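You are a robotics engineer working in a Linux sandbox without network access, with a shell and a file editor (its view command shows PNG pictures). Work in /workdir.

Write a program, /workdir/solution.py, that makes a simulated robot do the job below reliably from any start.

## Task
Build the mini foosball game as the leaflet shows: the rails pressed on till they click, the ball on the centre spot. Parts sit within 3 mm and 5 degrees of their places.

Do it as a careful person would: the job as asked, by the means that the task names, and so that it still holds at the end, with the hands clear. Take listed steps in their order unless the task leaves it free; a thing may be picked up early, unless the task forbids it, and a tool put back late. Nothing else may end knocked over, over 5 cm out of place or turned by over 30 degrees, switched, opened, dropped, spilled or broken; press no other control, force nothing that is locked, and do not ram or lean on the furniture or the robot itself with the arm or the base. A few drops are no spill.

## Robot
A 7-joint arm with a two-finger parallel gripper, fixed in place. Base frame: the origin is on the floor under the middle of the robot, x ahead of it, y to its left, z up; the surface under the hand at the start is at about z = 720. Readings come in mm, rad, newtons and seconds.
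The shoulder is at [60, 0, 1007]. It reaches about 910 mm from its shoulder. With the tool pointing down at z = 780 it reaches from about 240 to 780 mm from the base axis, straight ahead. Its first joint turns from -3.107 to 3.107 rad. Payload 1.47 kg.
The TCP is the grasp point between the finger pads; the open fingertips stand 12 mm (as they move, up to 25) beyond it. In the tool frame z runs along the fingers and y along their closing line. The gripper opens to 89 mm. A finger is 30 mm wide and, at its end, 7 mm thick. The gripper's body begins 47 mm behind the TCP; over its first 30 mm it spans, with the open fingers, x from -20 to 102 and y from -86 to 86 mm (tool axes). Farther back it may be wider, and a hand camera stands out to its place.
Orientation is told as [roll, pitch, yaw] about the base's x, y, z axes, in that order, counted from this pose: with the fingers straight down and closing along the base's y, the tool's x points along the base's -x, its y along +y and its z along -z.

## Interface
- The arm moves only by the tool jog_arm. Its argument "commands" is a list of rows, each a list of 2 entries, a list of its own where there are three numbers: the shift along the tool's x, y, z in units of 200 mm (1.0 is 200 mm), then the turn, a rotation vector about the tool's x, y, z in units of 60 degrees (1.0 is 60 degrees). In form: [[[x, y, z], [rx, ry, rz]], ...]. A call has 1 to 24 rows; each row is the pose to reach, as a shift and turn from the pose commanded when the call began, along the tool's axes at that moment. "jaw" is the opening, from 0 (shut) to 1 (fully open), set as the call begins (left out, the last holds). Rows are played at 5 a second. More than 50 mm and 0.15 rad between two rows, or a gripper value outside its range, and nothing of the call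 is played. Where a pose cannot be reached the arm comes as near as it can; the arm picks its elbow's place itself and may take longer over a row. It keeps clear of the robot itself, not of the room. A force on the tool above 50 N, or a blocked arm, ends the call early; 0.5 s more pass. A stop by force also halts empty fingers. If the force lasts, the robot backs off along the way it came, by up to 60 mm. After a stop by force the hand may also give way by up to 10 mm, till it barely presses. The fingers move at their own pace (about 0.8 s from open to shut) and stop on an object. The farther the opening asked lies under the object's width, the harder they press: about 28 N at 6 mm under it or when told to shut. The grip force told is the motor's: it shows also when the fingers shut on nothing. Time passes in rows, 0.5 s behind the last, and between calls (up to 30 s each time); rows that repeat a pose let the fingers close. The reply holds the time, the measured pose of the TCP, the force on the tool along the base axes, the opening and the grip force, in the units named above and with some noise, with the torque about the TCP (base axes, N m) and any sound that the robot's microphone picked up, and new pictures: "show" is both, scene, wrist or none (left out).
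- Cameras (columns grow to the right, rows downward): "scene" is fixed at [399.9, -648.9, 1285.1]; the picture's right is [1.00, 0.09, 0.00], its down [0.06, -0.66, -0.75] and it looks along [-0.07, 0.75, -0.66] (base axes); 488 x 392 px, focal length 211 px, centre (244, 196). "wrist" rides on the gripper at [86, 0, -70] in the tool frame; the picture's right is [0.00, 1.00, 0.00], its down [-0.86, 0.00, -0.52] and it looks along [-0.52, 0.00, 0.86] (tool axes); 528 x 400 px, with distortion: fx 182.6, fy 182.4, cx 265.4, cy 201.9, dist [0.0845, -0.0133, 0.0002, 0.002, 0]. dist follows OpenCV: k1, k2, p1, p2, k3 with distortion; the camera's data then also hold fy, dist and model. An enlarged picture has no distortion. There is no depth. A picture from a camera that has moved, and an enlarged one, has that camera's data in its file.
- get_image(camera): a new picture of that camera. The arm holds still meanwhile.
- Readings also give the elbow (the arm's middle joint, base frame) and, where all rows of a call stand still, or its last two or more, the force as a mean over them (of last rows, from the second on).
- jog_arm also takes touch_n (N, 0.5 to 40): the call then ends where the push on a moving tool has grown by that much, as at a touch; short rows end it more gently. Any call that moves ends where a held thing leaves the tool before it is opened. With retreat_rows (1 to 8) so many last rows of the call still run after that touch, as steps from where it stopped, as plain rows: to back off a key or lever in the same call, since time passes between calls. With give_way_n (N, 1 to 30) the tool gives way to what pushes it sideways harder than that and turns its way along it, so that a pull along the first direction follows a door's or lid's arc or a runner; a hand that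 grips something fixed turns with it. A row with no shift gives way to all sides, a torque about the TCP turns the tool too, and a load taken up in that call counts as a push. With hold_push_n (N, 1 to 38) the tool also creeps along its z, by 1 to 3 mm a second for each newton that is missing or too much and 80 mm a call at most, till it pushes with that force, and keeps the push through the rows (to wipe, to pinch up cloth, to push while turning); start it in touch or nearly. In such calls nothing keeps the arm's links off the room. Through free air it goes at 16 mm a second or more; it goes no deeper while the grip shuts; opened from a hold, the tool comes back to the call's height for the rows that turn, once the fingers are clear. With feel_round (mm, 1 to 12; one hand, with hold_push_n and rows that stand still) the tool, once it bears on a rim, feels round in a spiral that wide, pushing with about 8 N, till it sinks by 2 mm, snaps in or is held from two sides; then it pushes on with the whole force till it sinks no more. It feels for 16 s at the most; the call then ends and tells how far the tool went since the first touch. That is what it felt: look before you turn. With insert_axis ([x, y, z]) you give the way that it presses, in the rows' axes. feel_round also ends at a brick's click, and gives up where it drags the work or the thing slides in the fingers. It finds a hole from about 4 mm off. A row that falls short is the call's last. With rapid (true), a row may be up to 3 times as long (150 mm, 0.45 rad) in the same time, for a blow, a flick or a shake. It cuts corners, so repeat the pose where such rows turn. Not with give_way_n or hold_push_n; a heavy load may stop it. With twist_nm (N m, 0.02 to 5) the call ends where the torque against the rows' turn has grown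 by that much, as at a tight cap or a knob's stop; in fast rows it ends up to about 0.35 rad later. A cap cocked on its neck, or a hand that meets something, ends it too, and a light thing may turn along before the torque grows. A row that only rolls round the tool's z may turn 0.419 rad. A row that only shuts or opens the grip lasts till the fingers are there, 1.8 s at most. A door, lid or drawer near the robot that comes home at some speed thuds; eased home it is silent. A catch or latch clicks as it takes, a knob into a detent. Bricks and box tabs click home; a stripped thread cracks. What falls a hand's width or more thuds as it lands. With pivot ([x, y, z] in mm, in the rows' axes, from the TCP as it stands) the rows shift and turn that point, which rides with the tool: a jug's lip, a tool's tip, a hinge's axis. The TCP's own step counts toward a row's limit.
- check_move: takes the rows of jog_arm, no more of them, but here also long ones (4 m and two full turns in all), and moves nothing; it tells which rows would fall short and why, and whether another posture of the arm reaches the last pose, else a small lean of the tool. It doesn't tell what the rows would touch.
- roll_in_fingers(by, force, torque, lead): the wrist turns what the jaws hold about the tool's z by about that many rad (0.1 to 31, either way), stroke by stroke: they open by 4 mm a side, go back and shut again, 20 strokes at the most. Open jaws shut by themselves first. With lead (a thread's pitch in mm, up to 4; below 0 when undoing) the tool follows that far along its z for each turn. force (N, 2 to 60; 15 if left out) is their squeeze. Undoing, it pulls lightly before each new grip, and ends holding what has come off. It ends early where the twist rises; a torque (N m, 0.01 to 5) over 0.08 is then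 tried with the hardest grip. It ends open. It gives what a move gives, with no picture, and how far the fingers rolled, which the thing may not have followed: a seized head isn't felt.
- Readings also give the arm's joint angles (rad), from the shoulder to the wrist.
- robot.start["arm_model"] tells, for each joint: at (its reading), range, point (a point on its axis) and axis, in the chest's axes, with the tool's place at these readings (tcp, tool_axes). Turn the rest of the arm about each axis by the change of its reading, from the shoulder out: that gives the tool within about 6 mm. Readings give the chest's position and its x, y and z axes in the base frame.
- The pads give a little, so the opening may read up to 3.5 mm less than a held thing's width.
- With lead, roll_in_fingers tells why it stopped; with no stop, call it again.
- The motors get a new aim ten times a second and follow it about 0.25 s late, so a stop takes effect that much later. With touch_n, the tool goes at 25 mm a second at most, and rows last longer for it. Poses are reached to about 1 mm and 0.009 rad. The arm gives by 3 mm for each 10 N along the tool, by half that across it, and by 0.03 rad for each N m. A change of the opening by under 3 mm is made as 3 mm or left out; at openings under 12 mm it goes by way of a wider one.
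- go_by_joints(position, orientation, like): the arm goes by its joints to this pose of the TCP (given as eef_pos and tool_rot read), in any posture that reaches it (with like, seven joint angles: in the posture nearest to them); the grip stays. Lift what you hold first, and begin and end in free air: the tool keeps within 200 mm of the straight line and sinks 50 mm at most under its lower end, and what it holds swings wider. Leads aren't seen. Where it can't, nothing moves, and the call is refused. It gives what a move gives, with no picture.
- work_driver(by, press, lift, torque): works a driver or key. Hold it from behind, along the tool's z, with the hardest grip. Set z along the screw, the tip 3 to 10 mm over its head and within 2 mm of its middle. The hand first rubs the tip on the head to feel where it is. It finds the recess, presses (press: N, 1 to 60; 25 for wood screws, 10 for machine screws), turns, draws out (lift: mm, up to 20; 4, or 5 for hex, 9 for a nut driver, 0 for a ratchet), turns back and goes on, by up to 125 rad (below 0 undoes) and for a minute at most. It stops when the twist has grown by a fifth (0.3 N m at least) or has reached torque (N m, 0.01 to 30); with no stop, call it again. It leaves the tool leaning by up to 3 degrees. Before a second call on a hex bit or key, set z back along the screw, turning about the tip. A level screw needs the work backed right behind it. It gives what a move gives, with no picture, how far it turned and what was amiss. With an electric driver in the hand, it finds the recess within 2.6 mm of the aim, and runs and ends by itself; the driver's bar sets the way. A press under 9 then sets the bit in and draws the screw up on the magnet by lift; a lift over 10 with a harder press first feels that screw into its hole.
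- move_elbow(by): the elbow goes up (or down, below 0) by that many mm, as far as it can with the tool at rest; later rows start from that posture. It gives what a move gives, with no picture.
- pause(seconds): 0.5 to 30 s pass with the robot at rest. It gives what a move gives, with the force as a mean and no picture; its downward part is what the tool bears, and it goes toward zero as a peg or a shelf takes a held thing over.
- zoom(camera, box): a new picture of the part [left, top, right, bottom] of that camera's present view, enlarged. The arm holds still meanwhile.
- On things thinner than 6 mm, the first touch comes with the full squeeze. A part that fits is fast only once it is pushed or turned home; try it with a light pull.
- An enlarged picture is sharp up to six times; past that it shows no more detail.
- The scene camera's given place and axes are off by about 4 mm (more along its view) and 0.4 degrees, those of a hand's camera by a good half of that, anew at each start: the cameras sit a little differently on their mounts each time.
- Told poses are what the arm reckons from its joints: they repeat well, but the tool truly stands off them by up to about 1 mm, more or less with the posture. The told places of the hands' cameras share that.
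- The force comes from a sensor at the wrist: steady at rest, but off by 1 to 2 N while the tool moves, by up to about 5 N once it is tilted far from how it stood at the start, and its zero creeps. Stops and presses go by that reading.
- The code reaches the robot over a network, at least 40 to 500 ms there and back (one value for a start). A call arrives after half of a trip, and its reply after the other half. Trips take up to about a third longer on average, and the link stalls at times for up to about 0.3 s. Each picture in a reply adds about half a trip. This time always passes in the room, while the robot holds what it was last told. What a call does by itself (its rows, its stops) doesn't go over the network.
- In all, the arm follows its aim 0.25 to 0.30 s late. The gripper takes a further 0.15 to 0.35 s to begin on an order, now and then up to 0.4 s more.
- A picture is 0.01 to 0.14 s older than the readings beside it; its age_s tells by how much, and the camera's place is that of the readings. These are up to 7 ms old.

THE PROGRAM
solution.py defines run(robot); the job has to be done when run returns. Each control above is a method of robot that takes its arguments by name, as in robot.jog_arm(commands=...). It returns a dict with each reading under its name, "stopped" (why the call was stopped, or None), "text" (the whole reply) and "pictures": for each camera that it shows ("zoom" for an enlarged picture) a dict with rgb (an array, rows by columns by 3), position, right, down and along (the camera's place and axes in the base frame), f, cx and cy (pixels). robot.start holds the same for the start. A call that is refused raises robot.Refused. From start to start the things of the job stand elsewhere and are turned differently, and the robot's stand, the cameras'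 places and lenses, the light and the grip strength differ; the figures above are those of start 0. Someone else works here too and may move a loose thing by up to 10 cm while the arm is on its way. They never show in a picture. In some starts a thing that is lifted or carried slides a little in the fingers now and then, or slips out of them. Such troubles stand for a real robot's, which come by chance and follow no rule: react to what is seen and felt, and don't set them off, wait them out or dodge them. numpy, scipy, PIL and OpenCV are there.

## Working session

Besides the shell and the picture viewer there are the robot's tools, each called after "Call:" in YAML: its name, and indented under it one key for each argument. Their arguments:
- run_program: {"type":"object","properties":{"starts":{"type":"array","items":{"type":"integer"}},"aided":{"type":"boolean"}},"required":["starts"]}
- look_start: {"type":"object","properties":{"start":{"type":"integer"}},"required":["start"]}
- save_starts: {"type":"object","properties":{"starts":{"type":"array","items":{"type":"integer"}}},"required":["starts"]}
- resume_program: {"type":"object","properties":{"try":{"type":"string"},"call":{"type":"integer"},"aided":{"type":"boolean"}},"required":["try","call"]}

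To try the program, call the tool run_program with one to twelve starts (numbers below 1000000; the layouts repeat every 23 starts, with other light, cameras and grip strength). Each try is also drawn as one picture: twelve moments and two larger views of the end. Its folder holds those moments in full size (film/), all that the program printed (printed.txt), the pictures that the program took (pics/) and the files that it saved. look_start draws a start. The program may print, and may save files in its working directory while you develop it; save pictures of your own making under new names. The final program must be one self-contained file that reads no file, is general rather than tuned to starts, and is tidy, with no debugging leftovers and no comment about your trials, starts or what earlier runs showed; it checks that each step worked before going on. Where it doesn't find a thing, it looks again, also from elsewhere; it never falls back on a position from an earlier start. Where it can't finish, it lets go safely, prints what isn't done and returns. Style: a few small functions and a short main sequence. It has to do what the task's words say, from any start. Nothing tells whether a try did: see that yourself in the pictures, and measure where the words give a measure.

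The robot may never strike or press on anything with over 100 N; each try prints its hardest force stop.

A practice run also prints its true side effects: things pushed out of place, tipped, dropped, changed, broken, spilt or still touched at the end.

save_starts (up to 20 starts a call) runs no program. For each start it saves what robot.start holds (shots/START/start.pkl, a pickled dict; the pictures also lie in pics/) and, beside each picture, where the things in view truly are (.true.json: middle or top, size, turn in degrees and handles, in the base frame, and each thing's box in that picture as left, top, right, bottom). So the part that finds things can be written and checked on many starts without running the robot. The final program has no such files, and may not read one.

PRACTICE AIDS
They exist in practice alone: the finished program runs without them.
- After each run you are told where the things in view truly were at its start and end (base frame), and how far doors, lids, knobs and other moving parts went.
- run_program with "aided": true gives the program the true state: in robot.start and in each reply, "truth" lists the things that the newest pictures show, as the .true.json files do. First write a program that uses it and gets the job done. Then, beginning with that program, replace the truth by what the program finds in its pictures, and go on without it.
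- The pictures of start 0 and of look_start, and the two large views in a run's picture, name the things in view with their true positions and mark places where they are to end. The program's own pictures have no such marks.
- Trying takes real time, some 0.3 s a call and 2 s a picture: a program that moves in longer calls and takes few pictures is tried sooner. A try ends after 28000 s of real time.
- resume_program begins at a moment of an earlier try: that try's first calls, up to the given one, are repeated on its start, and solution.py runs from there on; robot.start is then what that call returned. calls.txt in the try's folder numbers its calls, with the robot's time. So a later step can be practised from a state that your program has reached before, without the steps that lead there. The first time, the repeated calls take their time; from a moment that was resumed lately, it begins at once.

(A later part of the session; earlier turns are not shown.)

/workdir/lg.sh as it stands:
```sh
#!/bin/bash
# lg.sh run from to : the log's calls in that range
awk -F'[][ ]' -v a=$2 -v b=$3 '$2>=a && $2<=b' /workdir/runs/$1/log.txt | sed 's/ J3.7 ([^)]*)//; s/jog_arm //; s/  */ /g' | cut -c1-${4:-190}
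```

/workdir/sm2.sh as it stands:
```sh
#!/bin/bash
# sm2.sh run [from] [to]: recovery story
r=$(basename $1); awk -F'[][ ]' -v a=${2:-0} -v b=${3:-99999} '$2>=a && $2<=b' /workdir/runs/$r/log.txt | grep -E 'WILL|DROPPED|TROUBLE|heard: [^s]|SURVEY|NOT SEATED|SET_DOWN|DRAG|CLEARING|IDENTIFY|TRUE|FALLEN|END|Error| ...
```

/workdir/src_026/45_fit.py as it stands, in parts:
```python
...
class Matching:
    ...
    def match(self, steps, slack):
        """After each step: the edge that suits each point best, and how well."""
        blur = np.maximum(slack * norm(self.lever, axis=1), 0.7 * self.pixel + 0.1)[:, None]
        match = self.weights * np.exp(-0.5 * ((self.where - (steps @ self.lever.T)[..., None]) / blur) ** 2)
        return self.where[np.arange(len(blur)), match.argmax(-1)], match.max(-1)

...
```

Call:
run_program:
  starts: [120,121,122,123,124,125,126,127]
  aided: true

```text
start 120: the program ran to its end; ended at 2627 s after 902 calls; force stops 0; side effects: none; picture: runs/026_start120/film.png
truly, at the start (base frame, mm): game board middle [367.0, 496.0, 732.0], turned -44.0 degrees; corner post middle [121.0, 371.0, 762.0], turned 117.0 degrees; corner post middle [226.0, 272.0, 762.0], turned 112.0 degrees; corner post middle [142.0, 326.0, 762.0], turned 168.0 degrees; corner post middle [320.0, 182.0, 762.0], turned 77.0 degrees; side wall middle [470.0, 299.0, 754.0], turned 42.0 degrees; red goal wall middle [295.0, 314.0, 750.0], turned -62.0 degrees; side wall middle [499.0, 266.0, 754.0], turned 42.0 degrees; blue goal wall middle [141.0, 447.0, 750.0], turned -56.0 degrees; red two-player rod middle [114.0, 692.0, 758.0], turned -44.0 degrees; blue three-player rod middle [105.0, 761.0, 758.0], turned 136.0 degrees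; red three-player rod middle [36.0, 767.0, 758.0], turned -44.0 degrees; blue two-player rod middle [183.0, 686.0, 758.0], turned 136.0 degrees; small ball middle [-48.0, 560.0, 734.0], turned -64.0 degrees; long rail middle [543.0, 227.0, 728.0], turned 45.0 degrees; short rail middle [521.0, 81.0, 728.0], turned 43.0 degrees
truly, at the end (base frame, mm): game board middle [367.0, 496.0, 732.0], turned -44.0 degrees; corner post middle [411.0, 331.0, 770.0], turned 46.0 degrees; corner post middle [201.0, 537.0, 770.0], turned 136.0 degrees; corner post middle [323.0, 662.0, 770.0], turned 46.0 degrees; corner post middle [532.0, 456.0, 770.0], turned 136.0 degrees; side wall middle [462.0, 591.0, 742.0], turned 133.0 degrees; red goal wall middle [292.0, 319.0, 750.0], turned -63.0 degrees; side wall middle [305.0, 435.0, 774.0], turned 135.0 degrees; blue goal wall middle [141.0, 447.0, 750.0], turned -56.0 degrees; red two-player rod middle [114.0, 692.0, 758.0], turned -44.0 degrees; blue three-player rod middle [105.0, 761.0, 758.0], turned 136.0 degrees; red three-player rod middle [36.0, 767.0, 758.0], turned -44.0 degrees; blue two-player rod middle [183.0, 686.0, 758.0], turned 136.0 degrees; small ball middle [-48.0, 560.0, 734.0], turned -64.0 degrees; long rail middle [543.0, 227.0, 728.0], turned 45.0 degrees; short rail middle [521.0, 81.0, 728.0], turned 43.0 degrees
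Stopped: the hand cannot get at it. Not done: side wall, red goal wall, blue goal wall, red 2-player rod, red 3-player rod, blue 3-player rod, blue 2-player rod, long rail, long rail, short rail, short rail, ball.

start 121: the program ran to its end; ended at 1634 s after 817 calls; force stops 0; side effects: none; picture: runs/026_start121/film.png
truly, at the start (base frame, mm): game board middle [555.0, 112.0, 732.0], turned 89.0 degrees; corner post middle [276.0, 206.0, 762.0], turned -11.0 degrees; corner post middle [370.0, 304.0, 762.0], turned -47.0 degrees; corner post middle [332.0, 96.0, 762.0], turned 2.0 degrees; corner post middle [305.0, 161.0, 762.0], turned 70.0 degrees; side wall middle [461.0, -122.0, 754.0], turned 3.0 degrees; red goal wall middle [346.0, 8.0, 750.0], turned -145.0 degrees; side wall middle [463.0, -166.0, 754.0], turned 3.0 degrees; blue goal wall middle [410.0, 180.0, 750.0], turned -90.0 degrees; red two-player rod middle [440.0, 428.0, 758.0], turned -94.0 degrees; blue three-player rod middle [487.0, 479.0, 758.0], turned 86.0 degrees; red three-player rod middle [526.0, 574.0, 747.0], turned -78.0 degrees; blue two-player rod middle [479.0, 371.0, 758.0], turned 86.0 degrees; long rail middle [439.0, -221.0, 728.0], turned 4.0 degrees; short rail middle [444.0, -405.0, 728.0], turned 1.0 degrees; long rail middle [463.0, -290.0, 728.0], turned 9.0 degrees
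truly, at the end (base frame, mm): game board middle [556.0, 112.0, 732.0], turned 89.0 degrees; corner post middle [467.0, -34.0, 770.0], turned -91.0 degrees; corner post middle [644.0, 259.0, 770.0], turned -91.0 degrees; corner post middle [470.0, 260.0, 770.0], turned 0.0 degrees; corner post middle [641.0, -35.0, 770.0], turned -1.0 degrees; side wall middle [643.0, 112.0, 774.0], turned 90.0 degrees; red goal wall middle [554.0, -45.0, 774.0], turned 180.0 degrees; side wall middle [469.0, 113.0, 774.0], turned 89.0 degrees; blue goal wall middle [556.0, 270.0, 774.0], turned -1.0 degrees; red two-player rod middle [576.0, 7.0, 776.0], turned 89.0 degrees; blue three-player rod middle [534.0, 78.0, 776.0], turned -91.0 degrees; red three-player rod middle [577.0, 147.0, 776.0], turned 90.0 degrees; blue two-player rod middle [536.0, 217.0, 776.0], turned -91.0 degrees; small ball middle [556.0, 112.0, 753.0], turned 146.0 degrees; long rail middle [643.0, 112.0, 804.0], turned 90.0 degrees; short rail middle [554.0, -35.0, 804.0], turned 0.0 degrees

start 122: the program ran to its end; ended at 3910 s after 1467 calls; force stops 0; side effects: none; picture: runs/026_start122/film.png
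truly, at the start (base frame, mm): game board middle [399.0, 399.0, 732.0], turned -41.0 degrees; corner post middle [150.0, 347.0, 762.0], turned -31.0 degrees; corner post middle [108.0, 381.0, 762.0], turned -24.0 degrees; corner post middle [267.0, 226.0, 762.0], turned -32.0 degrees; corner post middle [398.0, 68.0, 762.0], turned 111.0 degrees; side wall middle [522.0, 212.0, 754.0], turned 44.0 degrees; red goal wall middle [351.0, 228.0, 750.0], turned -47.0 degrees; side wall middle [552.0, 181.0, 754.0], turned 44.0 degrees; blue goal wall middle [205.0, 359.0, 750.0], turned -44.0 degrees; red two-player rod middle [142.0, 535.0, 758.0], turned -45.0 degrees; blue three-player rod middle [134.0, 604.0, 758.0], turned 135.0 degrees; red three-player rod middle [65.0, 611.0, 758.0], turned -45.0 degrees; blue two-player rod middle [210.0, 527.0, 758.0], turned 135.0 degrees; small ball middle [-24.0, 629.0, 734.0], turned -72.0 degrees; long rail middle [578.0, 122.0, 728.0], turned 45.0 degrees; short rail middle [596.0, -18.0, 728.0], turned 57.0 degrees
truly, at the end (base frame, mm): game board middle [399.0, 399.0, 732.0], turned -41.0 degrees; corner post middle [231.0, 430.0, 770.0], turned -41.0 degrees; corner post middle [345.0, 562.0, 770.0], turned -41.0 degrees; corner post middle [453.0, 237.0, 770.0], turned -41.0 degrees; corner post middle [567.0, 369.0, 770.0], turned 139.0 degrees; side wall middle [456.0, 465.0, 774.0], turned 139.0 degrees; red goal wall middle [280.0, 503.0, 774.0], turned 49.0 degrees; side wall middle [341.0, 334.0, 774.0], turned 139.0 degrees; blue goal wall middle [518.0, 297.0, 774.0], turned -131.0 degrees; red two-player rod middle [306.0, 453.0, 776.0], turned -41.0 degrees; blue three-player rod middle [387.0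, 439.0, 776.0], turned 139.0 degrees; red three-player rod middle [420.0, 349.0, 785.0], turned -53.0 degrees; blue two-player rod middle [493.0, 347.0, 776.0], turned 139.0 degrees; small ball middle [-32.0, 645.0, 734.0], turned -49.0 degrees; long rail middle [341.0, 334.0, 804.0], turned 139.0 degrees; short rail middle [596.0, -18.0, 728.0], turned 57.0 degrees
Stopped: it is not where it was. Not done: long rail, short rail, short rail, ball.

start 123: the program ran to its end; ended at 1936 s after 885 calls; force stops 0; side effects: none; picture: runs/026_start123/film.png
truly, at the start (base frame, mm): game board middle [539.0, 102.0, 732.0], turned -89.0 degrees; corner post middle [318.0, 237.0, 762.0], turned 87.0 degrees; corner post middle [297.0, 281.0, 762.0], turned -7.0 degrees; corner post middle [300.0, 110.0, 762.0], turned 79.0 degrees; corner post middle [313.0, 173.0, 762.0], turned -135.0 degrees; side wall middle [463.0, -120.0, 754.0], turned 5.0 degrees; red goal wall middle [343.0, 2.0, 750.0], turned -55.0 degrees; side wall middle [467.0, -164.0, 754.0], turned 5.0 degrees; blue goal wall middle [382.0, 194.0, 750.0], turned -94.0 degrees; red two-player rod middle [461.0, 410.0, 758.0], turned -83.0 degrees; blue three-player rod middle [497.0, 469.0, 758.0], turned 97.0 degrees; red three-player rod middle [540.0, 559.0, 747.0], turned -92.0 degrees; blue two-player rod middle [510.0, 362.0, 758.0], turned 97.0 degrees; small ball middle [306.0, 489.0, 734.0], turned -76.0 degrees; long rail middle [475.0, -229.0, 728.0], turned 1.0 degrees; short rail middle [343.0, -306.0, 728.0], turned -9.0 degrees
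truly, at the end (base frame, mm): game board middle [539.0, 102.0, 732.0], turned -89.0 degrees; corner post middle [623.0, 251.0, 770.0], turned 1.0 degrees; corner post middle [629.0, -43.0, 770.0], turned -89.0 degrees; corner post middle [449.0, 248.0, 770.0], turned 91.0 degrees; corner post middle [455.0, -46.0, 770.0], turned -179.0 degrees; side wall middle [626.0, 104.0, 774.0], turned 91.0 degrees; red goal wall middle [535.0, 260.0, 774.0], turned 1.0 degrees; side wall middle [452.0, 100.0, 774.0], turned 91.0 degrees; blue goal wall middle [541.0, -55.0, 774.0], turned -179.0 degrees; red two-player rod middle [515.0, 207.0, 776.0], turned -89.0 degrees; blue three-player rod middle [560.0, 137.0, 776.0], turned 91.0 degrees; red three-player rod middle [517.0, 67.0, 776.0], turned -89.0 degrees; blue two-player rod middle [563.0, -2.0, 776.0], turned 91.0 degrees; small ball middle [539.0, 102.0, 753.0], turned -119.0 degrees; long rail middle [626.0, 104.0, 804.0], turned 91.0 degrees; short rail middle [541.0, -45.0, 804.0], turned 1.0 degrees

start 124: the program ran to its end; ended at 2247 s after 1114 calls; force stops 0; side effects: none; picture: runs/026_start124/film.png
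truly, at the start (base frame, mm): game board middle [505.0, 218.0, 732.0], turned -91.0 degrees; corner post middle [379.0, 457.0, 762.0], turned 48.0 degrees; corner post middle [284.0, 266.0, 762.0], turned -99.0 degrees; corner post middle [273.0, 176.0, 762.0], turned -81.0 degrees; corner post middle [279.0, 103.0, 762.0], turned 177.0 degrees; side wall middle [487.0, -26.0, 754.0], turned -2.0 degrees; red goal wall middle [362.0, 98.0, 750.0], turned -93.0 degrees; side wall middle [486.0, -70.0, 754.0], turned -2.0 degrees; blue goal wall middle [361.0, 325.0, 750.0], turned -92.0 degrees; red two-player rod middle [512.0, 521.0, 758.0], turned -89.0 degrees; blue three-player rod middle [555.0, 576.0, 758.0], turned 91.0 degrees; red three-player rod middle [511.0, 629.0, 758.0], turned -89.0 degrees; blue two-player rod middle [556.0, 468.0, 758.0], turned 91.0 degrees; long rail middle [477.0, -119.0, 728.0], turned 0.0 degrees; short rail middle [357.0, -209.0, 728.0], turned -6.0 degrees; long rail middle [429.0, -165.0, 728.0], turned 1.0 degrees
truly, at the end (base frame, mm): game board middle [505.0, 218.0, 732.0], turned -91.0 degrees; corner post middle [416.0, 72.0, 770.0], turned 179.0 degrees; corner post middle [419.0, 366.0, 770.0], turned -91.0 degrees; corner post middle [593.0, 364.0, 770.0], turned 179.0 degrees; corner post middle [591.0, 70.0, 770.0], turned 179.0 degrees; side wall middle [592.0, 218.0, 774.0], turned 89.0 degrees; red goal wall middle [506.0, 376.0, 774.0], turned -1.0 degrees; side wall middle [418.0, 219.0, 774.0], turned 89.0 degrees; blue goal wall middle [502.0, 60.0, 774.0], turned 179.0 degrees; red two-player rod middle [486.0, 323.0, 776.0], turned -91.0 degrees; blue three-player rod middle [527.0, 253.0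, 776.0], turned 89.0 degrees; red three-player rod middle [483.0, 184.0, 776.0], turned -90.0 degrees; blue two-player rod middle [525.0, 113.0, 776.0], turned 89.0 degrees; small ball middle [505.0, 218.0, 753.0], turned -103.0 degrees; long rail middle [592.0, 218.0, 804.0], turned 89.0 degrees; short rail middle [503.0, 71.0, 804.0], turned -1.0 degrees

start 125: the program ran to its end; ended at 1817 s after 538 calls; force stops 0; side effects: none; picture: runs/026_start125/film.png
truly, at the start (base frame, mm): game board middle [408.0, 461.0, 732.0], turned -46.0 degrees; corner post middle [103.0, 774.0, 762.0], turned -138.0 degrees; corner post middle [233.0, 334.0, 762.0], turned -146.0 degrees; corner post middle [290.0, 272.0, 762.0], turned -159.0 degrees; corner post middle [156.0, 389.0, 762.0], turned -70.0 degrees; side wall middle [534.0, 296.0, 754.0], turned 45.0 degrees; red goal wall middle [359.0, 296.0, 750.0], turned -45.0 degrees; side wall middle [565.0, 265.0, 754.0], turned 45.0 degrees; blue goal wall middle [241.0, 428.0, 750.0], turned -43.0 degrees; red two-player rod middle [-27.0, 745.0, 747.0], turned 132.0 degrees; blue three-player rod middle [174.0, 693.0, 758.0], turned 135.0 degrees; red three-player rod middle [105.0, 700.0, 758.0], turned -45.0 degrees; blue two-player rod middle [250.0, 616.0, 758.0], turned 135.0 degrees; small ball middle [-57.0, 628.0, 734.0], turned -39.0 degrees; long rail middle [567.0, 199.0, 728.0], turned 41.0 degrees; short rail middle [677.0, 142.0, 728.0], turned 59.0 degrees
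truly, at the end (base frame, mm): game board middle [408.0, 461.0, 732.0], turned -46.0 degrees; corner post middle [103.0, 774.0, 762.0], turned -138.0 degrees; corner post middle [285.0, 364.0, 732.0], turned -122.0 degrees; corner post middle [290.0, 271.0, 762.0], turned -159.0 degrees; corner post middle [156.0, 389.0, 762.0], turned -70.0 degrees; side wall middle [534.0, 296.0, 754.0], turned 45.0 degrees; red goal wall middle [372.0, 305.0, 750.0], turned -63.0 degrees; side wall middle [565.0, 265.0, 754.0], turned 45.0 degrees; blue goal wall middle [242.0, 434.0, 750.0], turned -34.0 degrees; red two-player rod middle [-27.0, 745.0, 747.0], turned 132.0 degrees; blue three-player rod middle [174.0, 693.0, 758.0], turned 135.0 degrees; red three-player rod middle [105.0, 700.0, 758.0], turned -45.0 degrees; blue two-player rod middle [250.0, 616.0, 758.0], turned 135.0 degrees; small ball middle [-57.0, 628.0, 734.0], turned -39.0 degrees; long rail middle [567.0, 199.0, 728.0], turned 41.0 degrees; short rail middle [677.0, 142.0, 728.0], turned 59.0 degrees
Stopped: the hand met something. Not done: corner post, corner post, corner post, corner post, side wall, side wall, red goal wall, blue goal wall, red 2-player rod, red 3-player rod, blue 3-player rod, blue 2-player rod, long rail, long rail, short rail, short rail, ball.

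start 126: the program ran to its end; ended at 2124 s after 935 calls; force stops 0; side effects: none; picture: runs/026_start126/film.png
truly, at the start (base frame, mm): game board middle [560.0, 202.0, 732.0], turned -90.0 degrees; corner post middle [289.0, 182.0, 762.0], turned -114.0 degrees; corner post middle [338.0, 229.0, 762.0], turned -125.0 degrees; corner post middle [297.0, 54.0, 762.0], turned 16.0 degrees; corner post middle [292.0, -28.0, 762.0], turned -71.0 degrees; side wall middle [471.0, -33.0, 754.0], turned 0.0 degrees; red goal wall middle [371.0, 97.0, 750.0], turned -75.0 degrees; side wall middle [471.0, -77.0, 754.0], turned 0.0 degrees; blue goal wall middle [413.0, 285.0, 750.0], turned -88.0 degrees; red two-player rod middle [429.0, 478.0, 758.0], turned -90.0 degrees; blue three-player rod middle [472.0, 532.0, 758.0], turned 90.0 degrees; red three-player rod middle [429.0, 586.0, 758.0], turned -90.0 degrees; blue two-player rod middle [472.0, 424.0, 758.0], turned 90.0 degrees; small ball middle [349.0, 660.0, 734.0], turned -106.0 degrees; long rail middle [425.0, -116.0, 728.0], turned 0.0 degrees; short rail middle [301.0, -231.0, 728.0], turned 102.0 degrees
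truly, at the end (base frame, mm): game board middle [561.0, 202.0, 732.0], turned -90.0 degrees; corner post middle [473.0, 350.0, 770.0], turned -90.0 degrees; corner post middle [648.0, 55.0, 770.0], turned -90.0 degrees; corner post middle [474.0, 56.0, 770.0], turned 0.0 degrees; corner post middle [648.0, 350.0, 770.0], turned 0.0 degrees; side wall middle [648.0, 202.0, 774.0], turned 90.0 degrees; red goal wall middle [560.0, 360.0, 774.0], turned 0.0 degrees; side wall middle [474.0, 203.0, 774.0], turned -90.0 degrees; blue goal wall middle [560.0, 45.0, 774.0], turned 180.0 degrees; red two-player rod middle [539.0, 308.0, 776.0], turned -90.0 degrees; blue three-player rod middle [583.0, 238.0, 776.0], turned 90.0 degrees; red three-player rod middle [539.0, 168.0, 776.0], turned -90.0 degrees; blue two-player rod middle [583.0, 98.0, 776.0], turned 90.0 degrees; small ball middle [561.0, 202.0, 753.0], turned -124.0 degrees; long rail middle [648.0, 202.0, 804.0], turned 90.0 degrees; short rail middle [560.0, 55.0, 804.0], turned 180.0 degrees

start 127: the program ran to its end; ended at 815 s after 348 calls; force stops 0; side effects: minifoos end0 on the floor; picture: runs/026_start127/film.png
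truly, at the start (base frame, mm): game board middle [486.0, 548.0, 732.0], turned -50.0 degrees; corner post middle [271.0, 464.0, 762.0], turned -77.0 degrees; corner post middle [409.0, 292.0, 762.0], turned -134.0 degrees; corner post middle [304.0, 410.0, 762.0], turned -170.0 degrees; corner post middle [386.0, 336.0, 762.0], turned 96.0 degrees; side wall middle [610.0, 360.0, 754.0], turned 48.0 degrees; red goal wall middle [422.0, 384.0, 750.0], turned -38.0 degrees; side wall middle [642.0, 331.0, 754.0], turned 48.0 degrees; blue goal wall middle [293.0, 516.0, 750.0], turned -45.0 degrees; red two-player rod middle [212.0, 676.0, 758.0], turned -45.0 degrees; blue three-player rod middle [204.0, 745.0, 758.0], turned 135.0 degrees; red three-player rod middle [93.0, 744.0, 747.0], turned 133.0 degrees; blue two-player rod middle [281.0, 669.0, 758.0], turned 135.0 degrees; small ball middle [-4.0, 721.0, 734.0], turned -60.0 degrees; long rail middle [722.0, 340.0, 728.0], turned 48.0 degrees; short rail middle [739.0, 208.0, 728.0], turned 49.0 degrees
truly, at the end (base frame, mm): game board middle [438.0, 490.0, 732.0], turned -50.0 degrees; corner post middle [467.0, 322.0, 770.0], turned -140.0 degrees; corner post middle [409.0, 659.0, 770.0], turned -139.0 degrees; corner post middle [276.0, 546.0, 770.0], turned 130.0 degrees; side wall middle [504.0, 546.0, 774.0], turned 130.0 degrees; red goal wall middle [375.0, 165.0, 13.0], turned -58.0 degrees; side wall middle [371.0, 434.0, 774.0], turned 130.0 degrees; blue goal wall middle [240.0, 451.0, 750.0], turned -45.0 degrees; red two-player rod middle [212.0, 676.0, 758.0], turned -45.0 degrees; blue three-player rod middle [204.0, 745.0, 758.0], turned 135.0 degrees; red three-player rod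 middle [93.0, 744.0, 747.0], turned 133.0 degrees; blue two-player rod middle [281.0, 669.0, 758.0], turned 135.0 degrees; small ball middle [-4.0, 721.0, 734.0], turned -60.0 degrees; long rail middle [722.0, 340.0, 728.0], turned 48.0 degrees; short rail middle [739.0, 208.0, 728.0], turned 49.0 degrees; long rail middle [673.0, 220.0, 728.0], turned 44.0 degrees
Stopped: it was not found. Not done: red goal wall, blue goal wall, red 2-player rod, red 3-player rod, blue 3-player rod, blue 2-player rod, long rail, long rail, short rail, short rail, ball.
```

```bash
cd /workdir; for r in 121 123 124 126; do echo "=== $r snaps $(grep -c 'heard: snap' runs/026_start$r/log.txt)"; W=130 ./sm2.sh 026_start$r | grep -v 'TRUE\|FALLEN\|TROUBLE in \(grasp\|insert\)'; done
```

```text
=== 121 snaps 4
[48 95] SURVEY missing []
[55 141] WILL DROP [1, 5, 6, 12, 16]
[83 201] DROPPED
[108 271] IDENTIFY corner post 3 (647.0 254.1 744.5)(0 0 1.00)
[228 467] DROPPED
[253 533] IDENTIFY side wall 3 (461.3 -121.6 739.5)(0 1.00 0)
[263 567] SET_DOWN side wall done
[272 589] IDENTIFY side wall 1 (554.6 -4.5 815.2)(0 -1.00 0)
[308 658] DROPPED
[333 725] IDENTIFY red goal wall 3 (336.7 36.8 723.6)(0 1.00 0)
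[344 758] SET_DOWN red goal wall done
[353 780] IDENTIFY red goal wall 1 (554.8 -63.6 815.6)(0 1.00 0)
[539 1091] DROPPED
[564 1168] IDENTIFY long rail 3 (463.7 -290.8 720.7)(0 -0.01 1.00)
[599 1235] IDENTIFY long rail 1 (469.0 112.8 797.3)(0 -0.01 1.00)
[759 1519] IDENTIFY ball 3 (317.3 551.5 734.6)(0 0 1.00)
[767 1536] (479.7 234.9 858.9) heard: thud
[767 1536] DROPPED
[793 1598] IDENTIFY ball 3 (438.5 303.6 730.6)(0 0 1.00)
[817 1634] END cpu 195 views 267
=== 123 snaps 4
[48 101] SURVEY missing []
[57 151] WILL DROP [1, 5, 7, 8, 13]
[85 197] (623.8 251.6 908.6) heard: thud
[85 197] DROPPED
[110 272] IDENTIFY corner post 3 (546.9 249.2 755.9)(1.00 0 0)
[122 316] SET_DOWN corner post done
[130 336] IDENTIFY corner post 1
[151 405] IDENTIFY corner post 2 (540.2 59.0 756.6)(0 -1.00 0)
[162 444] SET_DOWN corner post done
[172 474] IDENTIFY corner post 1 (538.9 102.7 744.3)(0 0 1.00)
[232 595] (600.5 14.3 909.3) stopped in row 4: the held thing left the tool; the commanded pose is now the measured one
[257 668] IDENTIFY corner post 3 (577.5 53.9 744.2)(0 0 1.00)
[321 788] WILL TILT
[322 790] DROPPED
[347 858] IDENTIFY side wall 3 (393.7 -65.7 787.1)(0.26 -0.97 -0.03)
[414 989] DROPPED
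[439 1059] IDENTIFY blue goal wall 3 (537.2 -142.7 739.0)(0 1.00 0.01)
[450 1091] SET_DOWN blue goal wall done
[459 1116] IDENTIFY blue goal wall 1 (541.8 -76.1 815.2)(0 1.00 0)
[497 1190] DROPPED
[522 1279] IDENTIFY red 2-player rod 3 (525.8 226.3 806.9)(0 0.02 1.00)
[695 1564] IDENTIFY long rail 1 (452.1 99.7 797.5)(0 -0.01 1.00)
[710 1600] (522.4 -228.9 849.8) stopped in row 6: the held thing left the tool; the commanded pose is now the measured one
[737 1681] IDENTIFY long rail 3 (476.8 -229.8 720.5)(0 0 1.00)
[885 1936] END cpu 297 views 292
=== 124 snaps 4
[51 99] SURVEY missing []
[59 151] WILL DROP [1, 12, 16]
[88 197] DROPPED
[115 270] IDENTIFY corner post 2 (603.1 364.4 755.8)(0 -1.00 0)
[122 304] (570.3 311.7 863.5) stopped in row 6: the held thing left the tool; the commanded pose is now the measured one
[122 304] TROUBLE in set_down it slipped out of the fingers
[148 378] IDENTIFY corner post 2 (606.8 340.5 756.1)(1.00 0 0)
[161 428] SET_DOWN corner post done
[169 447] IDENTIFY corner post 1 (504.6 217.4 744.2)(0 0 1.00)
[200 502] (435.9 133.0 909.3) stopped in row 22: the held thing left the tool; the commanded pose is now the measured one
[228 579] IDENTIFY corner post 3 (358.9 226.2 732.4)(1.00 0 0)
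[240 626] SET_DOWN corner post done
[250 650] IDENTIFY corner post 1 (504.0 217.0 744.3)(0 0 1.00)
[559 1176] IDENTIFY long rail 3 (370.7 -152.1 720.8)(0 0 1.00)
[569 1210] WILL TILT
[570 1212] DROPPED
[603 1298] IDENTIFY long rail 3 (379.5 -87.4 744.0)(0 1.00 -0.02)
[615 1341] SET_DOWN long rail done
[624 1366] IDENTIFY long rail 1 (420.3 69.3 812.5)(0 0.03 1.00)
[632 1384] (465.0 94.1 860.7) stopped in row 6: the held thing left the tool; the commanded pose is now the measured one
[657 1453] IDENTIFY long rail 3 (445.8 76.2 812.8)(0.01 0 1.00)
[714 1529] INSPECT long rail (-0.76 0.67 6.55)(0.07 -3.65 0.37) 0.95 NOT SEATED
[723 1554] IDENTIFY long rail 1 (418.3 222.2 802.7)(0.07 0.02 1.00)
[765 1608] INSPECT long rail (1.27 0.84 6.04)(0.37 -2.41 0.89) 0.85 NOT SEATED
[774 1633] IDENTIFY long rail 1 (418.2 216.3 802.9)(0.06 0.02 1.00)
[853 1730] SET_DOWN long rail done
[875 1804] IDENTIFY long rail 3 (417.9 171.1 805.9)(-0.07 -0.01 1.00)
[1032 2066] DROPPED
[1058 2130] IDENTIFY ball 3 (503.1 221.8 754.7)(0 0 1.00)
[1087 2201] IDENTIFY ball 2 (503.2 221.8 754.4)(0 0 1.00)
[1114 2247] END cpu 282 views 385
=== 126 snaps 4
[51 102] SURVEY missing []
[59 155] WILL DROP [3, 4, 11, 12]
[135 273] DROPPED
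[161 354] IDENTIFY corner post 3 (374.8 238.8 732.3)(1.00 0 0)
[161 354] CLEARING corner post (86 28 0)
[167 386] DRAG corner post done
[176 409] IDENTIFY corner post 1 (402.3 154.8 732.5)(1.00 -0.01 0)
[204 506] IDENTIFY corner post 3 (403.4 151.7 732.0)(1.00 0 0)
[234 605] IDENTIFY corner post 3 (403.8 150.2 732.0)(1.00 0 0)
[234 605] CLEARING corner post (42 27 0)
[239 629] DRAG corner post done
[249 657] IDENTIFY corner post 1 (424.3 115.9 732.2)(1.00 0 0)
[260 698] SET_DOWN corner post done
[270 728] IDENTIFY corner post 1 (560.9 202.5 744.3)(0 0 1.00)
[304 787] DROPPED
[331 859] IDENTIFY side wall 3 (472.2 -73.2 739.3)(0 1.00 -0.01)
[343 899] SET_DOWN side wall done
[351 920] IDENTIFY side wall 1 (560.5 378.0 814.9)(0 -1.00 0)
[466 1158] IDENTIFY blue goal wall 3 (379.9 286.1 723.5)(0 1.00 -0.01)
[477 1193] SET_DOWN blue goal wall done
[488 1218] IDENTIFY blue goal wall 1 (559.3 25.3 815.2)(0 1.00 0)
[615 1432] WILL TILT
[616 1434] DROPPED
[641 1523] IDENTIFY blue 2-player rod 3 (560.4 118.9 807.0)(0 0.17 0.98)
[676 1585] DROPPED
[701 1661] IDENTIFY long rail 3 (528.5 -184.4 720.1)(0 0 1.00)
[730 1756] IDENTIFY long rail 3 (582.2 -210.5 720.2)(0 0 1.00)
[782 1860] SET_DOWN long rail done
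[791 1884] IDENTIFY long rail 1 (478.0 57.1 812.5)(0 0.02 1.00)
[935 2124] END cpu 364 views 298
```

```bash
cd /workdir && for r in 120 127; do echo "=== $r"; W=150 ./sm2.sh 026_start$r | grep -v 'FALLEN' | head -42; done
```

```text
=== 120
[47 103] SURVEY missing ['short rail']
[56 162] WILL DROP [3, 5, 6, 12]
[139 325] DROPPED
[165 407] IDENTIFY corner post 3 (336.7 209.2 732.0)(1.00 0 0)
[165 407] TRUE (411 331 770)y46t0 (201 537 770)y135t0 (323 662 770)y46t0 (354 247 732)y-114t90
[165 407] CLEARING corner post (-35 35 0)
[170 434] DRAG corner post done
[180 464] IDENTIFY corner post 1 (336.5 259.6 732.1)(1.00 0 0)
[180 464] TRUE (411 331 770)y46t0 (201 537 770)y135t0 (323 662 770)y46t0 (354 297 732)y-114t90
[193 515] SET_DOWN corner post done
[203 537] IDENTIFY corner post 1
[203 537] TRUE (411 331 770)y46t0 (201 537 770)y135t0 (323 662 770)y46t0 (366 497 756)y-44t90
[224 614] IDENTIFY corner post 3 (395.4 467.8 755.4)(0 1.00 0.01)
[224 614] TRUE (411 331 770)y46t0 (201 537 770)y135t0 (323 662 770)y46t0 (366 497 756)y-44t90
[235 653] SET_DOWN corner post done
[245 683] IDENTIFY corner post 1 (366.9 496.7 744.3)(0.01 0 1.00)
[245 683] TRUE (411 331 770)y46t0 (201 537 770)y135t0 (323 662 770)y46t0 (367 496 786)y135t0
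[275 737] TROUBLE in grasp it is not where it was
[300 809] IDENTIFY side wall 3 (499.0 267.3 724.6)(0 -0.01 1.00)
[300 809] TRUE (470 298 754)y42t0 (499 266 754)y42t0
[341 893] WILL TILT
[342 895] (420.3 565.4 905.8) heard: thud
[342 895] DROPPED
[388 1031] IDENTIFY side wall 3
[388 1031] TRUE (462 591 742)y133t48 (305 435 774)y135t0
[420 1093] SURVEY missing ['side wall', 'short rail']
[451 1214] IDENTIFY side wall 3
[451 1214] TRUE (462 591 742)y133t48 (305 435 774)y135t0
[483 1274] SURVEY missing ['side wall', 'short rail']
[504 1370] IDENTIFY side wall 2 (441.2 574.5 732.7)(-0.04 -1.00 0.06)
[504 1370] TRUE (462 591 742)y133t48 (305 435 774)y135t0
[550 1509] IDENTIFY side wall 3
[550 1509] TRUE (462 591 742)y133t48 (305 435 774)y135t0
[576 1592] IDENTIFY side wall 1
[576 1592] TRUE (462 591 742)y133t48 (305 435 774)y135t0
[592 1634] IDENTIFY side wall 0
[592 1634] TRUE (462 591 742)y133t48 (305 435 774)y135t0
[620 1724] IDENTIFY side wall 1
[620 1724] TRUE (462 591 742)y133t48 (305 435 774)y135t0
[646 1804] IDENTIFY side wall 1
[646 1804] TRUE (462 591 742)y133t48 (305 435 774)y135t0
[682 1917] IDENTIFY side wall 2
=== 127
[47 104] SURVEY missing []
[56 163] WILL DROP [6, 10, 15, 16]
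[151 330] INSPECT corner post (3.13 -1.23 0.24)(-1.04 -2.02 0.03) 0.75 NOT SEATED
[160 356] IDENTIFY corner post 1 (647.7 490.9 727.9)(0 0 1.00)
[160 356] TRUE (648 491 770)y-50t0 (514 379 770)y-140t0 (459 717 770)y-140t0 (325 605 770)y130t0
[203 443] SET_DOWN red goal wall done
[216 480] SET_DOWN blue goal wall done
[265 583] (366.9 331.9 894.9) heard: thud, thud
[265 583] DROPPED
[280 615] IDENTIFY red goal wall 0
[280 615] TRUE (375 165 13)y-58t129
[312 685] SURVEY missing ['red goal wall']
[312 685] IDENTIFY red goal wall 0
[312 685] TRUE (375 165 13)y-58t129
[344 778] SURVEY missing ['red goal wall']
[344 778] IDENTIFY red goal wall 0
[344 778] TRUE (375 165 13)y-58t129
[348 815] END cpu 227 views 122
```

```bash
cd /workdir && echo "=== 125"; W=150 ./sm2.sh 026_start125 | grep -v 'FALLEN\|TRUE' | head -24; ./lg.sh 026_start125 84 135 170 | grep -v ' fit \|FIND\|FALLEN\|TRUE' | grep -v "^\[[0-9 ]*\] \. [0-9]* ({'jaw': 1} )\?(.*F (-\?[01]\.[0-9] -\?[01]\.[0-9] -\?[01]\.[0-9])" | grep 'PLAN\|TOUCH\|TROUBLE\|CLEAR\|hold_push\|IDENT' | head -30
```

```text
=== 125
[49 109] SURVEY missing []
[57 166] WILL DROP [0, 6, 9, 13]
[59 169] DROPPED
[85 258] IDENTIFY corner post 3 (247.8 335.9 732.0)(1.00 0 0)
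[85 258] CLEARING corner post (-35 35 0)
[90 284] DRAG corner post done
[100 313] IDENTIFY corner post 1 (249.4 386.4 732.0)(1.00 0 0.02)
[104 339] TROUBLE in grasp the hand met something
[130 420] IDENTIFY corner post 3 (249.4 386.4 732.0)(1.00 0 0.02)
[134 446] TROUBLE in grasp the hand met something
[160 526] IDENTIFY corner post 3 (249.3 386.4 732.0)(1.00 0 0.01)
[164 552] TROUBLE in grasp the hand met something
[192 633] IDENTIFY corner post 3 (249.2 386.1 732.4)(0 -1.00 0)
[196 659] TROUBLE in grasp the hand met something
[222 739] IDENTIFY corner post 3 (249.5 386.2 732.0)(1.00 0 0.01)
[226 765] TROUBLE in grasp the hand met something
[254 848] IDENTIFY corner post 3 (249.5 386.4 732.0)(1.00 0 0.02)
[260 876] TROUBLE in grasp the hand met something
[286 957] IDENTIFY corner post 3 (249.4 386.4 732.0)(1.00 0 0.01)
[290 981] TROUBLE in grasp the hand met something
[316 1058] IDENTIFY corner post 3 (249.5 386.3 732.0)(0 1.00 0.01)
[320 1083] TROUBLE in grasp the hand met something
[346 1165] IDENTIFY corner post 3 (249.4 386.4 732.2)(0 1.00 0.01)
[350 1190] TROUBLE in grasp the hand met something
[85 258] IDENTIFY corner post 3 (247.8 335.9 732.0)(1.00 -0.00 0.00)
[85 258] PLAN corner post none
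[85 258] PLAN corner post 0 (407.7 460.4 744.0) up (0.00 0.00 1.00) grip (0.0 0.0 76.9) 36 lean 0 0 spin 1.41 1.11 to (-147 -87 8) (0 0 1)
[85 258] PLAN corner post 0 (407.7 460.4 744.0) up (0.00 0.00 1.00) grip (0.0 0.0 76.9) 36 lean 0 0 spin -0.95 -0.46 to (-147 -87 8) (0 0 1)
[85 258] PLAN corner post 546 (436.7 430.1 756.0) up (-1.00 -0.00 0.00) grip (-9.8 0.0 81.0) 36 lean 49 41 spin -1.8 -2.02 to (-147 -87 8) (0 0 1)
[85 258] PLAN corner post 546 (378.7 490.8 756.0) up (-1.00 -0.00 0.00) grip (-9.8 0.0 81.0) 36 lean 49 41 spin 1.48 1.09 to (-147 -87 8) (0 0 1)
[85 258] PLAN corner post 541 (247.8 335.9 732.0) up (1.00 -0.00 0.00) grip (19.0 0.0 46.2) 30 lean 42 41 spin -1.52 -1.72 to (-42 0 36) (1 0 0)
[85 258] CLEARING corner post (-35 35 0)
[88 279] . 11 {'touch_n': 4} (288.6 318.6 768.1) (-0.1 -0.2 -32.0) F (0.1 0.1 0.7) T (-0.01 0.00 0.00) w 0.0 stopped in row 11: TOUCH
[89 283] . 12 {'hold_push_n': 5} (289.9 369.0 768.0) (0.1 0.0 -31.7) F (-0.4 -1.5 5.3) T (-0.08 -0.04 -0.01) w 0.0 
[100 313] IDENTIFY corner post 1 (249.4 386.4 732.0)(1.00 -0.00 0.02)
[100 313] PLAN corner post none
[100 313] PLAN corner post 0 (407.7 460.4 744.0) up (0.00 0.00 1.00) grip (0.0 0.0 76.9) 36 lean 0 0 spin 1.41 1.11 to (-147 -87 8) (0 0 1)
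[100 313] PLAN corner post 0 (407.7 460.4 744.0) up (0.00 0.00 1.00) grip (0.0 0.0 76.9) 36 lean 0 0 spin -0.95 -0.46 to (-147 -87 8) (0 0 1)
[100 313] PLAN corner post 546 (436.7 430.1 756.0) up (-1.00 -0.00 0.00) grip (-9.8 0.0 81.0) 36 lean 49 41 spin -1.8 -2.02 to (-147 -87 8) (0 0 1)
[100 313] PLAN corner post 546 (378.7 490.8 756.0) up (-1.00 -0.00 0.00) grip (-9.8 0.0 81.0) 36 lean 49 41 spin 1.48 1.09 to (-147 -87 8) (0 0 1)
[100 313] PLAN corner post 28 (249.4 386.4 732.0) up (1.00 -0.00 0.02) grip (18.8 0.0 61.3) 36 lean 20 69 spin -1.53 -1.76 to (0 0 24) (0 0 1)
[104 339] . 4 {'touch_n': 5} (313.8 346.2 807.7) (0.0 -19.6 148.2) F (-0.3 -0.2 2.1) T (0.00 -0.07 0.00) w 36.0 stopped in row 4: TOUCH
[104 339] TROUBLE in grasp the hand met something
[130 420] IDENTIFY corner post 3 (249.4 386.4 732.0)(1.00 -0.00 0.02)
[130 420] PLAN corner post none
[130 420] PLAN corner post 0 (407.8 460.7 744.4) up (0.00 0.00 1.00) grip (0.0 0.0 76.9) 36 lean 0 0 spin 1.41 1.11 to (-147 -87 8) (0 0 1)
[130 420] PLAN corner post 0 (407.8 460.7 744.4) up (0.00 0.00 1.00) grip (0.0 0.0 76.9) 36 lean 0 0 spin -0.95 -0.46 to (-147 -87 8) (0 0 1)
[130 420] PLAN corner post 546 (436.8 430.3 756.4) up (-1.00 -0.00 0.00) grip (-9.8 0.0 81.0) 36 lean 49 41 spin -1.8 -2.02 to (-147 -87 8) (0 0 1)
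[130 420] PLAN corner post 546 (378.8 491.1 756.4) up (-1.00 -0.00 0.00) grip (-9.8 0.0 81.0) 36 lean 49 41 spin 1.48 1.09 to (-147 -87 8) (0 0 1)
[130 420] PLAN corner post 26 (249.4 386.4 732.0) up (1.00 -0.00 0.02) grip (18.8 0.0 61.3) 36 lean 19 69 spin -1.53 -1.76 to (0 0 24) (0 0 1)
[134 446] . 4 {'touch_n': 5} (314.3 346.9 807.7) (-0.4 -19.2 148.1) F (-0.2 -0.1 0.9) T (-0.01 -0.04 0.01) w 36.0 stopped in row 4: TOUCH
[134 446] TROUBLE in grasp the hand met something
```

```bash
cd /workdir && echo "=== 122"; W=150 ./sm2.sh 026_start122 | grep -v 'FALLEN\|TRUE' | head -60
```

```text
=== 122
[47 98] SURVEY missing []
[54 147] WILL DROP [5, 9, 13]
[185 364] IDENTIFY side wall 1 (341.6 332.5 744.6)(0 -0.01 1.00)
[194 385] DROPPED
[219 455] IDENTIFY side wall 3 (520.8 213.2 724.3)(0 -0.01 1.00)
[340 670] WILL TILT
[341 672] DROPPED
[366 762] IDENTIFY red 3-player rod 3 (190.8 482.4 758.4)(-0.19 0.71 0.67)
[373 797] TROUBLE in grasp it is not in the fingers
[398 890] IDENTIFY red 3-player rod 3 (191.6 482.0 758.2)(-0.19 0.71 0.67)
[403 923] TROUBLE in grasp it is not in the fingers
[428 1016] IDENTIFY red 3-player rod 3 (191.6 481.5 758.3)(-0.19 0.72 0.67)
[428 1016] CLEARING red 3-player rod (-0 25 0)
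[434 1063] DRAG red 3-player rod done
[443 1085] IDENTIFY red 3-player rod 1
[464 1182] IDENTIFY red 3-player rod 3 (198.5 484.5 758.5)(-0.19 0.95 0.26)
[464 1182] CLEARING red 3-player rod (-50 -0 0)
[470 1228] DRAG red 3-player rod done
[479 1250] IDENTIFY red 3-player rod 1
[500 1348] IDENTIFY red 3-player rod 3 (188.0 491.7 755.8)(-0.18 0.76 0.63)
[504 1374] TROUBLE in grasp the hand met something
[529 1466] IDENTIFY red 3-player rod 3 (191.5 492.0 755.8)(-0.18 0.76 0.63)
[533 1496] TROUBLE in grasp the hand met something
[558 1589] IDENTIFY red 3-player rod 3 (199.5 482.7 756.6)(-0.18 0.75 0.64)
[561 1619] TROUBLE in grasp the hand met something
[586 1712] IDENTIFY red 3-player rod 3 (199.1 482.6 756.4)(-0.18 0.76 0.63)
[589 1741] TROUBLE in grasp the hand met something
[614 1834] IDENTIFY red 3-player rod 3 (199.0 482.3 756.3)(-0.18 0.77 0.62)
[644 1903] TROUBLE in grasp it is not where it was
[669 1997] IDENTIFY blue 3-player rod 3 (134.1 598.9 769.7)(0 0.01 1.00)
[701 2064] TROUBLE in grasp it is not where it was
[726 2157] IDENTIFY blue 2-player rod 3 (435.2 390.9 807.7)(0 0.48 0.88)
[799 2297] DROPPED
[824 2372] IDENTIFY long rail 3 (563.4 192.8 744.3)(-0.06 -1.00 -0.03)
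[835 2416] SET_DOWN long rail done
[845 2445] IDENTIFY long rail 1 (453.4 241.1 812.2)(0 0 1.00)
[848 2455] TROUBLE in grasp it is not where it was
[873 2526] IDENTIFY long rail 3 (453.7 241.5 812.7)(0 0.01 1.00)
[945 2620] TROUBLE in insert it does not go in
[951 2634] SET_DOWN long rail done
[973 2701] IDENTIFY long rail 3 (453.6 242.8 812.3)(0 -0.01 1.00)
[978 2713] TROUBLE in grasp it is not where it was
[1003 2788] IDENTIFY long rail 3 (453.6 242.6 812.4)(0 0.01 1.00)
[1008 2800] TROUBLE in grasp it is not where it was
[1033 2872] IDENTIFY long rail 1 (453.5 242.7 812.0)(0 0 1.00)
[1038 2883] TROUBLE in grasp it is not where it was
[1063 2955] IDENTIFY long rail 3 (453.7 242.9 812.6)(0 0 1.00)
[1068 2967] TROUBLE in grasp it is not where it was
[1093 3038] IDENTIFY long rail 3 (453.5 242.7 812.1)(0 0.01 1.00)
[1096 3048] TROUBLE in grasp it is not where it was
[1121 3120] IDENTIFY long rail 2 (453.8 242.7 812.4)(0 0.01 1.00)
[1124 3131] TROUBLE in grasp it is not where it was
[1149 3202] IDENTIFY long rail 3 (453.6 243.0 812.8)(0 0.03 1.00)
[1152 3212] TROUBLE in grasp it is not where it was
[1179 3288] IDENTIFY long rail 3 (453.7 242.7 812.2)(0 -0.01 1.00)
[1242 3366] TROUBLE in insert it does not go in
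[1248 3380] SET_DOWN long rail done
[1270 3452] IDENTIFY long rail 2 (453.8 243.4 812.8)(0 0.01 1.00)
[1275 3464] TROUBLE in grasp it is not where it was
[1300 3538] IDENTIFY long rail 3 (453.5 243.6 812.5)(0 0.01 1.00)
```

```bash
cd /workdir && ./lg.sh 026_start125 100 105 200 | grep -v ' fit \|PLAN'; ls runs/026_start125/v00{9,10}*.jpg; cat tmp/pic.py; python3 tmp/pic.py 1 026_start125:94,97,100
```

```text
[100 313] measure corner post 0.26 (249.4 386.4 731.2) (1.00 -0.00 0.02)
[100 313] measure corner post 0.26 (249.4 386.4 731.2) (1.00 -0.00 0.02)
[100 313] IDENTIFY corner post 1 (249.4 386.4 732.0)(1.00 -0.00 0.02)
[100 313] TRUE (103 774 762)y-138t0 (285 364 732)y-122t90 (290 271 762)y-159t0 (156 389 762)y-70t0
[101 327] . 24 {'jaw': np.float64(0.4)} (277.6 357.0 880.8) (-8.1 3.3 -96.0) F (-0.2 -0.4 0.0) T (0.05 -0.04 -0.01) w 36.0 
[102 333] . 24 {'jaw': np.float64(0.4)} (311.5 347.3 880.2) (-2.5 -18.6 157.1) F (-0.2 -0.2 0.1) T (0.03 -0.05 -0.01) w 36.0 
[103 335] . 4 {'jaw': np.float64(0.4)} (313.7 346.7 878.7) (-0.4 -19.6 148.3) F (-0.4 0.1 0.6) T (-0.03 -0.09 0.00) w 36.0 
[104 339] . 4 {'touch_n': 5} (313.8 346.2 807.7) (0.0 -19.6 148.2) F (-0.3 -0.2 2.1) T (0.00 -0.07 0.00) w 36.0 stopped in row 4: TOUCH
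[104 339] TROUBLE in grasp the hand met something
[105 340] . 3 {'jaw': 0.4} (313.8 346.1 807.8) (0.1 -19.6 148.2) F (0.0 -0.2 1.3) T (-0.01 -0.06 0.00) w 36.0 
runs/026_start125/v0010.jpg
# pic.py run:call[,call] ... -> sheet of the program's pictures at (or just before) these calls
import sys,glob,cv2,numpy as np
ims=[]; scale=float(sys.argv[1])
for a in sys.argv[2:]:
    run,calls=a.split(':'); R=glob.glob(f'/workdir/runs/{run}')[0]
    zooms=[int(l.split()[0]) for l in open(R+'/calls.txt') if l.split()[-1:]==['zoom']]; files=sorted(glob.glob(R+'/pics/*_zoom.png'))
    for n in calls.split(','):
        k=max(i for i,z in enumerate(zooms) if z<=int(n)); im=cv2.resize(cv2.imread(files[k]),None,fx=scale,fy=scale,interpolation=cv2.INTER_AREA)
        cv2.putText(im,f'{run[-3:]}:{zooms[k]}',(3,14),0,.5,(255,0,255),2); ims.append(im)
c=max(1,int(1620//max(i.shape[1] for i in ims))); h=max(i.shape[0] for i in ims); w=max(i.shape[1] for i in ims)
ims=[np.pad(i,((0,h-i.shape[0]),(0,w-i.shape[1]),(0,0))) for i in ims]; c=min(c,len(ims)); ims+=[ims[0]*0]*(-len(ims)%c)
cv2.imwrite('/workdir/tmp/o.png',np.vstack([np.hstack(ims[i:i+c]) for i in range(0,len(ims),c)]))ls: cannot access 'runs/026_start125/v009*.jpg': No such file or directory
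```

View /workdir/tmp/o.png

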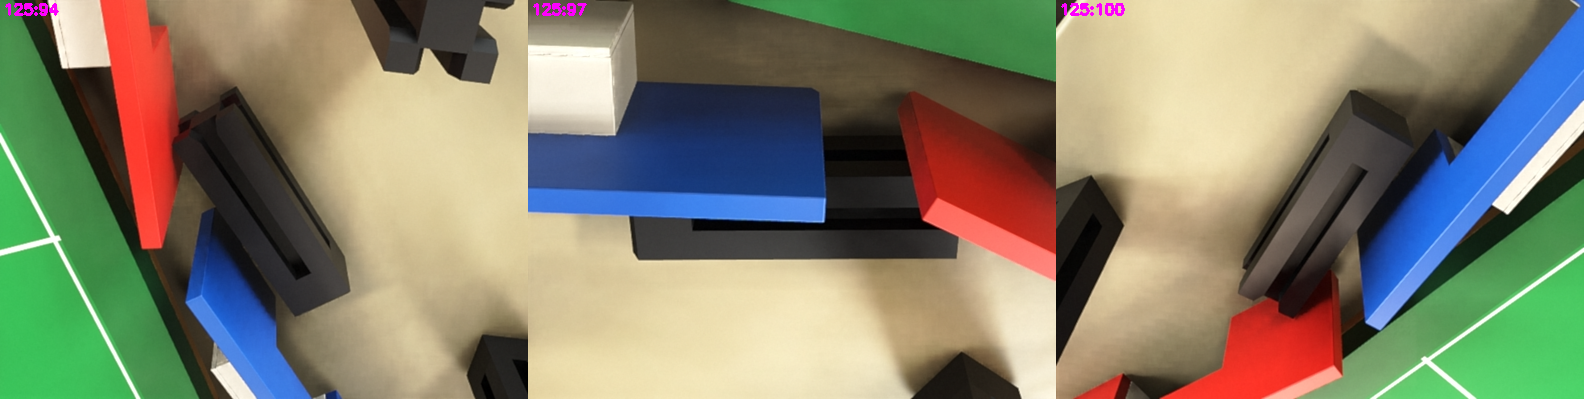

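```bash
cd /workdir && ./lg.sh 026_start122 845 880 170 | grep -v 'FIND\|FALLEN\|TRUE\|PLAN.* none' | grep 'measure\|PLAN\|TROUBLE' | awk '!s[$1 $3]++' | head -14; echo; ./lg.sh 026_start120 270 275 170 | grep -v '\] \. '; echo; ./lg.sh 026_start121 586 599 170 | grep 'INSPECT\|TROUBLE\|fit long' | head; ./lg.sh 026_start122 180 186 170 | grep 'INSPECT'; grep -h INSPECT runs/026_start12*/log.txt | awk '{print}' | sed -E 's/^\[[0-9 ]*\] INSPECT //' | python3 -c "
import sys,re,collections
import numpy as np
D=collections.defaultdict(list)
for l in sys.stdin:
    m=re.match(r'(.*?) \((.*?)\)\((.*?)\) (\S+)(.*)',l); k=m[1].split()[-1]
    D[k].append([float(x) for x in m[2].split()+m[3].split()]+[float(m[4])])
for k,v in D.items():
    v=np.array(v); print(k,len(v),'xy',np.sort(np.hypot(v[:,0],v[:,1]))[-4:].round(1),'z',np.sort(v[:,2])[[0,1,-3,-2,-1]],'sup',np.sort(v[:,6])[:3])
"
```

```text
[845 2445] measure long rail 0.33 (453.3 241.2 812.2) (0.00 -0.01 1.00)
[845 2445] PLAN long rail 0 (453.4 241.1 812.2) up (-0.00 0.00 1.00) grip (48.0 0.0 27.5) 26 lean 0 0 spin 0.27 1.48 to (0 87 76) (0 0 1)
[848 2455] measure long rail 0.06 (453.1 241.7 812.2) (-0.00 0.00 1.00)
[848 2455] TROUBLE in grasp it is not where it was
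[873 2526] measure long rail 0.32 (453.7 241.5 812.7) (0.00 0.01 1.00)
[873 2526] PLAN long rail 0 (453.7 241.5 812.7) up (0.00 0.01 1.00) grip (48.0 0.0 27.5) 26 lean 0 0 spin 0.27 1.48 to (0 87 76) (0 0 1)
[876 2536] measure long rail 0.07 (453.0 241.8 812.7) (0.00 0.01 1.00)
[878 2538] measure long rail 0.07 (453.1 242.0 812.7) (0.00 0.01 1.00)

[271 727] fit board 1 (0.21 0.17 0.19)(0.00 0.00 -0.04) 0.89
[271 727] INSPECT corner post (-0.01 -0.10 0.01)(0.14 -0.03 -0.04) 0.89 
[271 727] PLAN side wall 0 (498.8 266.8 724.0) up (0.00 0.00 1.00) grip (10.0 0.0 58.7) 18 lean 0 0 spin 0.19 1.29 to (-0 -87 24) (0 0 1)
[273 734] fit side wall 1 (-0.06 -0.23 0.00)(0.00 0.00 -0.08) 0.66
[273 734] measure side wall 0.19 (498.9 266.6 724.0) (0.00 0.00 1.00)
[275 737] fit side wall 1 (0.02 -0.11 0.00)(0.00 0.00 0.05) 0.67
[275 737] measure side wall 0.05 (499.0 266.5 724.0) (0.00 0.00 1.00)
[275 737] TROUBLE in grasp it is not where it was

[590 1209] INSPECT long rail (-1.61 -0.02 0.83)(-1.61 0.11 0.12) 0.85 
[599 1235] fit long rail 3 (2.28 0.30 0.55)(1.24 -0.02 -0.02) 0.66
post 28 xy [0.4 0.5 0.6 3.4] z [-0.32 -0.03  0.54  0.59  0.6 ] sup [0.69 0.74 0.75]
wall 23 xy [0.7 0.8 0.8 1.1] z [0.01 0.04 0.61 0.61 0.63] sup [0.74 0.76 0.81]
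rod 20 xy [0.7 0.8 0.9 1.2] z [0.19 0.31 0.8  0.84 0.84] sup [0.74 0.76 0.77]
rail 19 xy [1.5 1.6 1.8 1.8] z [0.64 0.66 2.53 6.04 6.55] sup [0.77 0.83 0.85]
ball 4 xy [0.1 0.1 0.3 0.3] z [-0.59 -0.27 -0.27 -0.14  0.34] sup [0.9  0.9  0.93]
```

```bash
cd /workdir && python3 tmp/pic.py 1 026_start122:848,360,366 026_start120:275 026_start127:148,151
```

```text
(no output)
```

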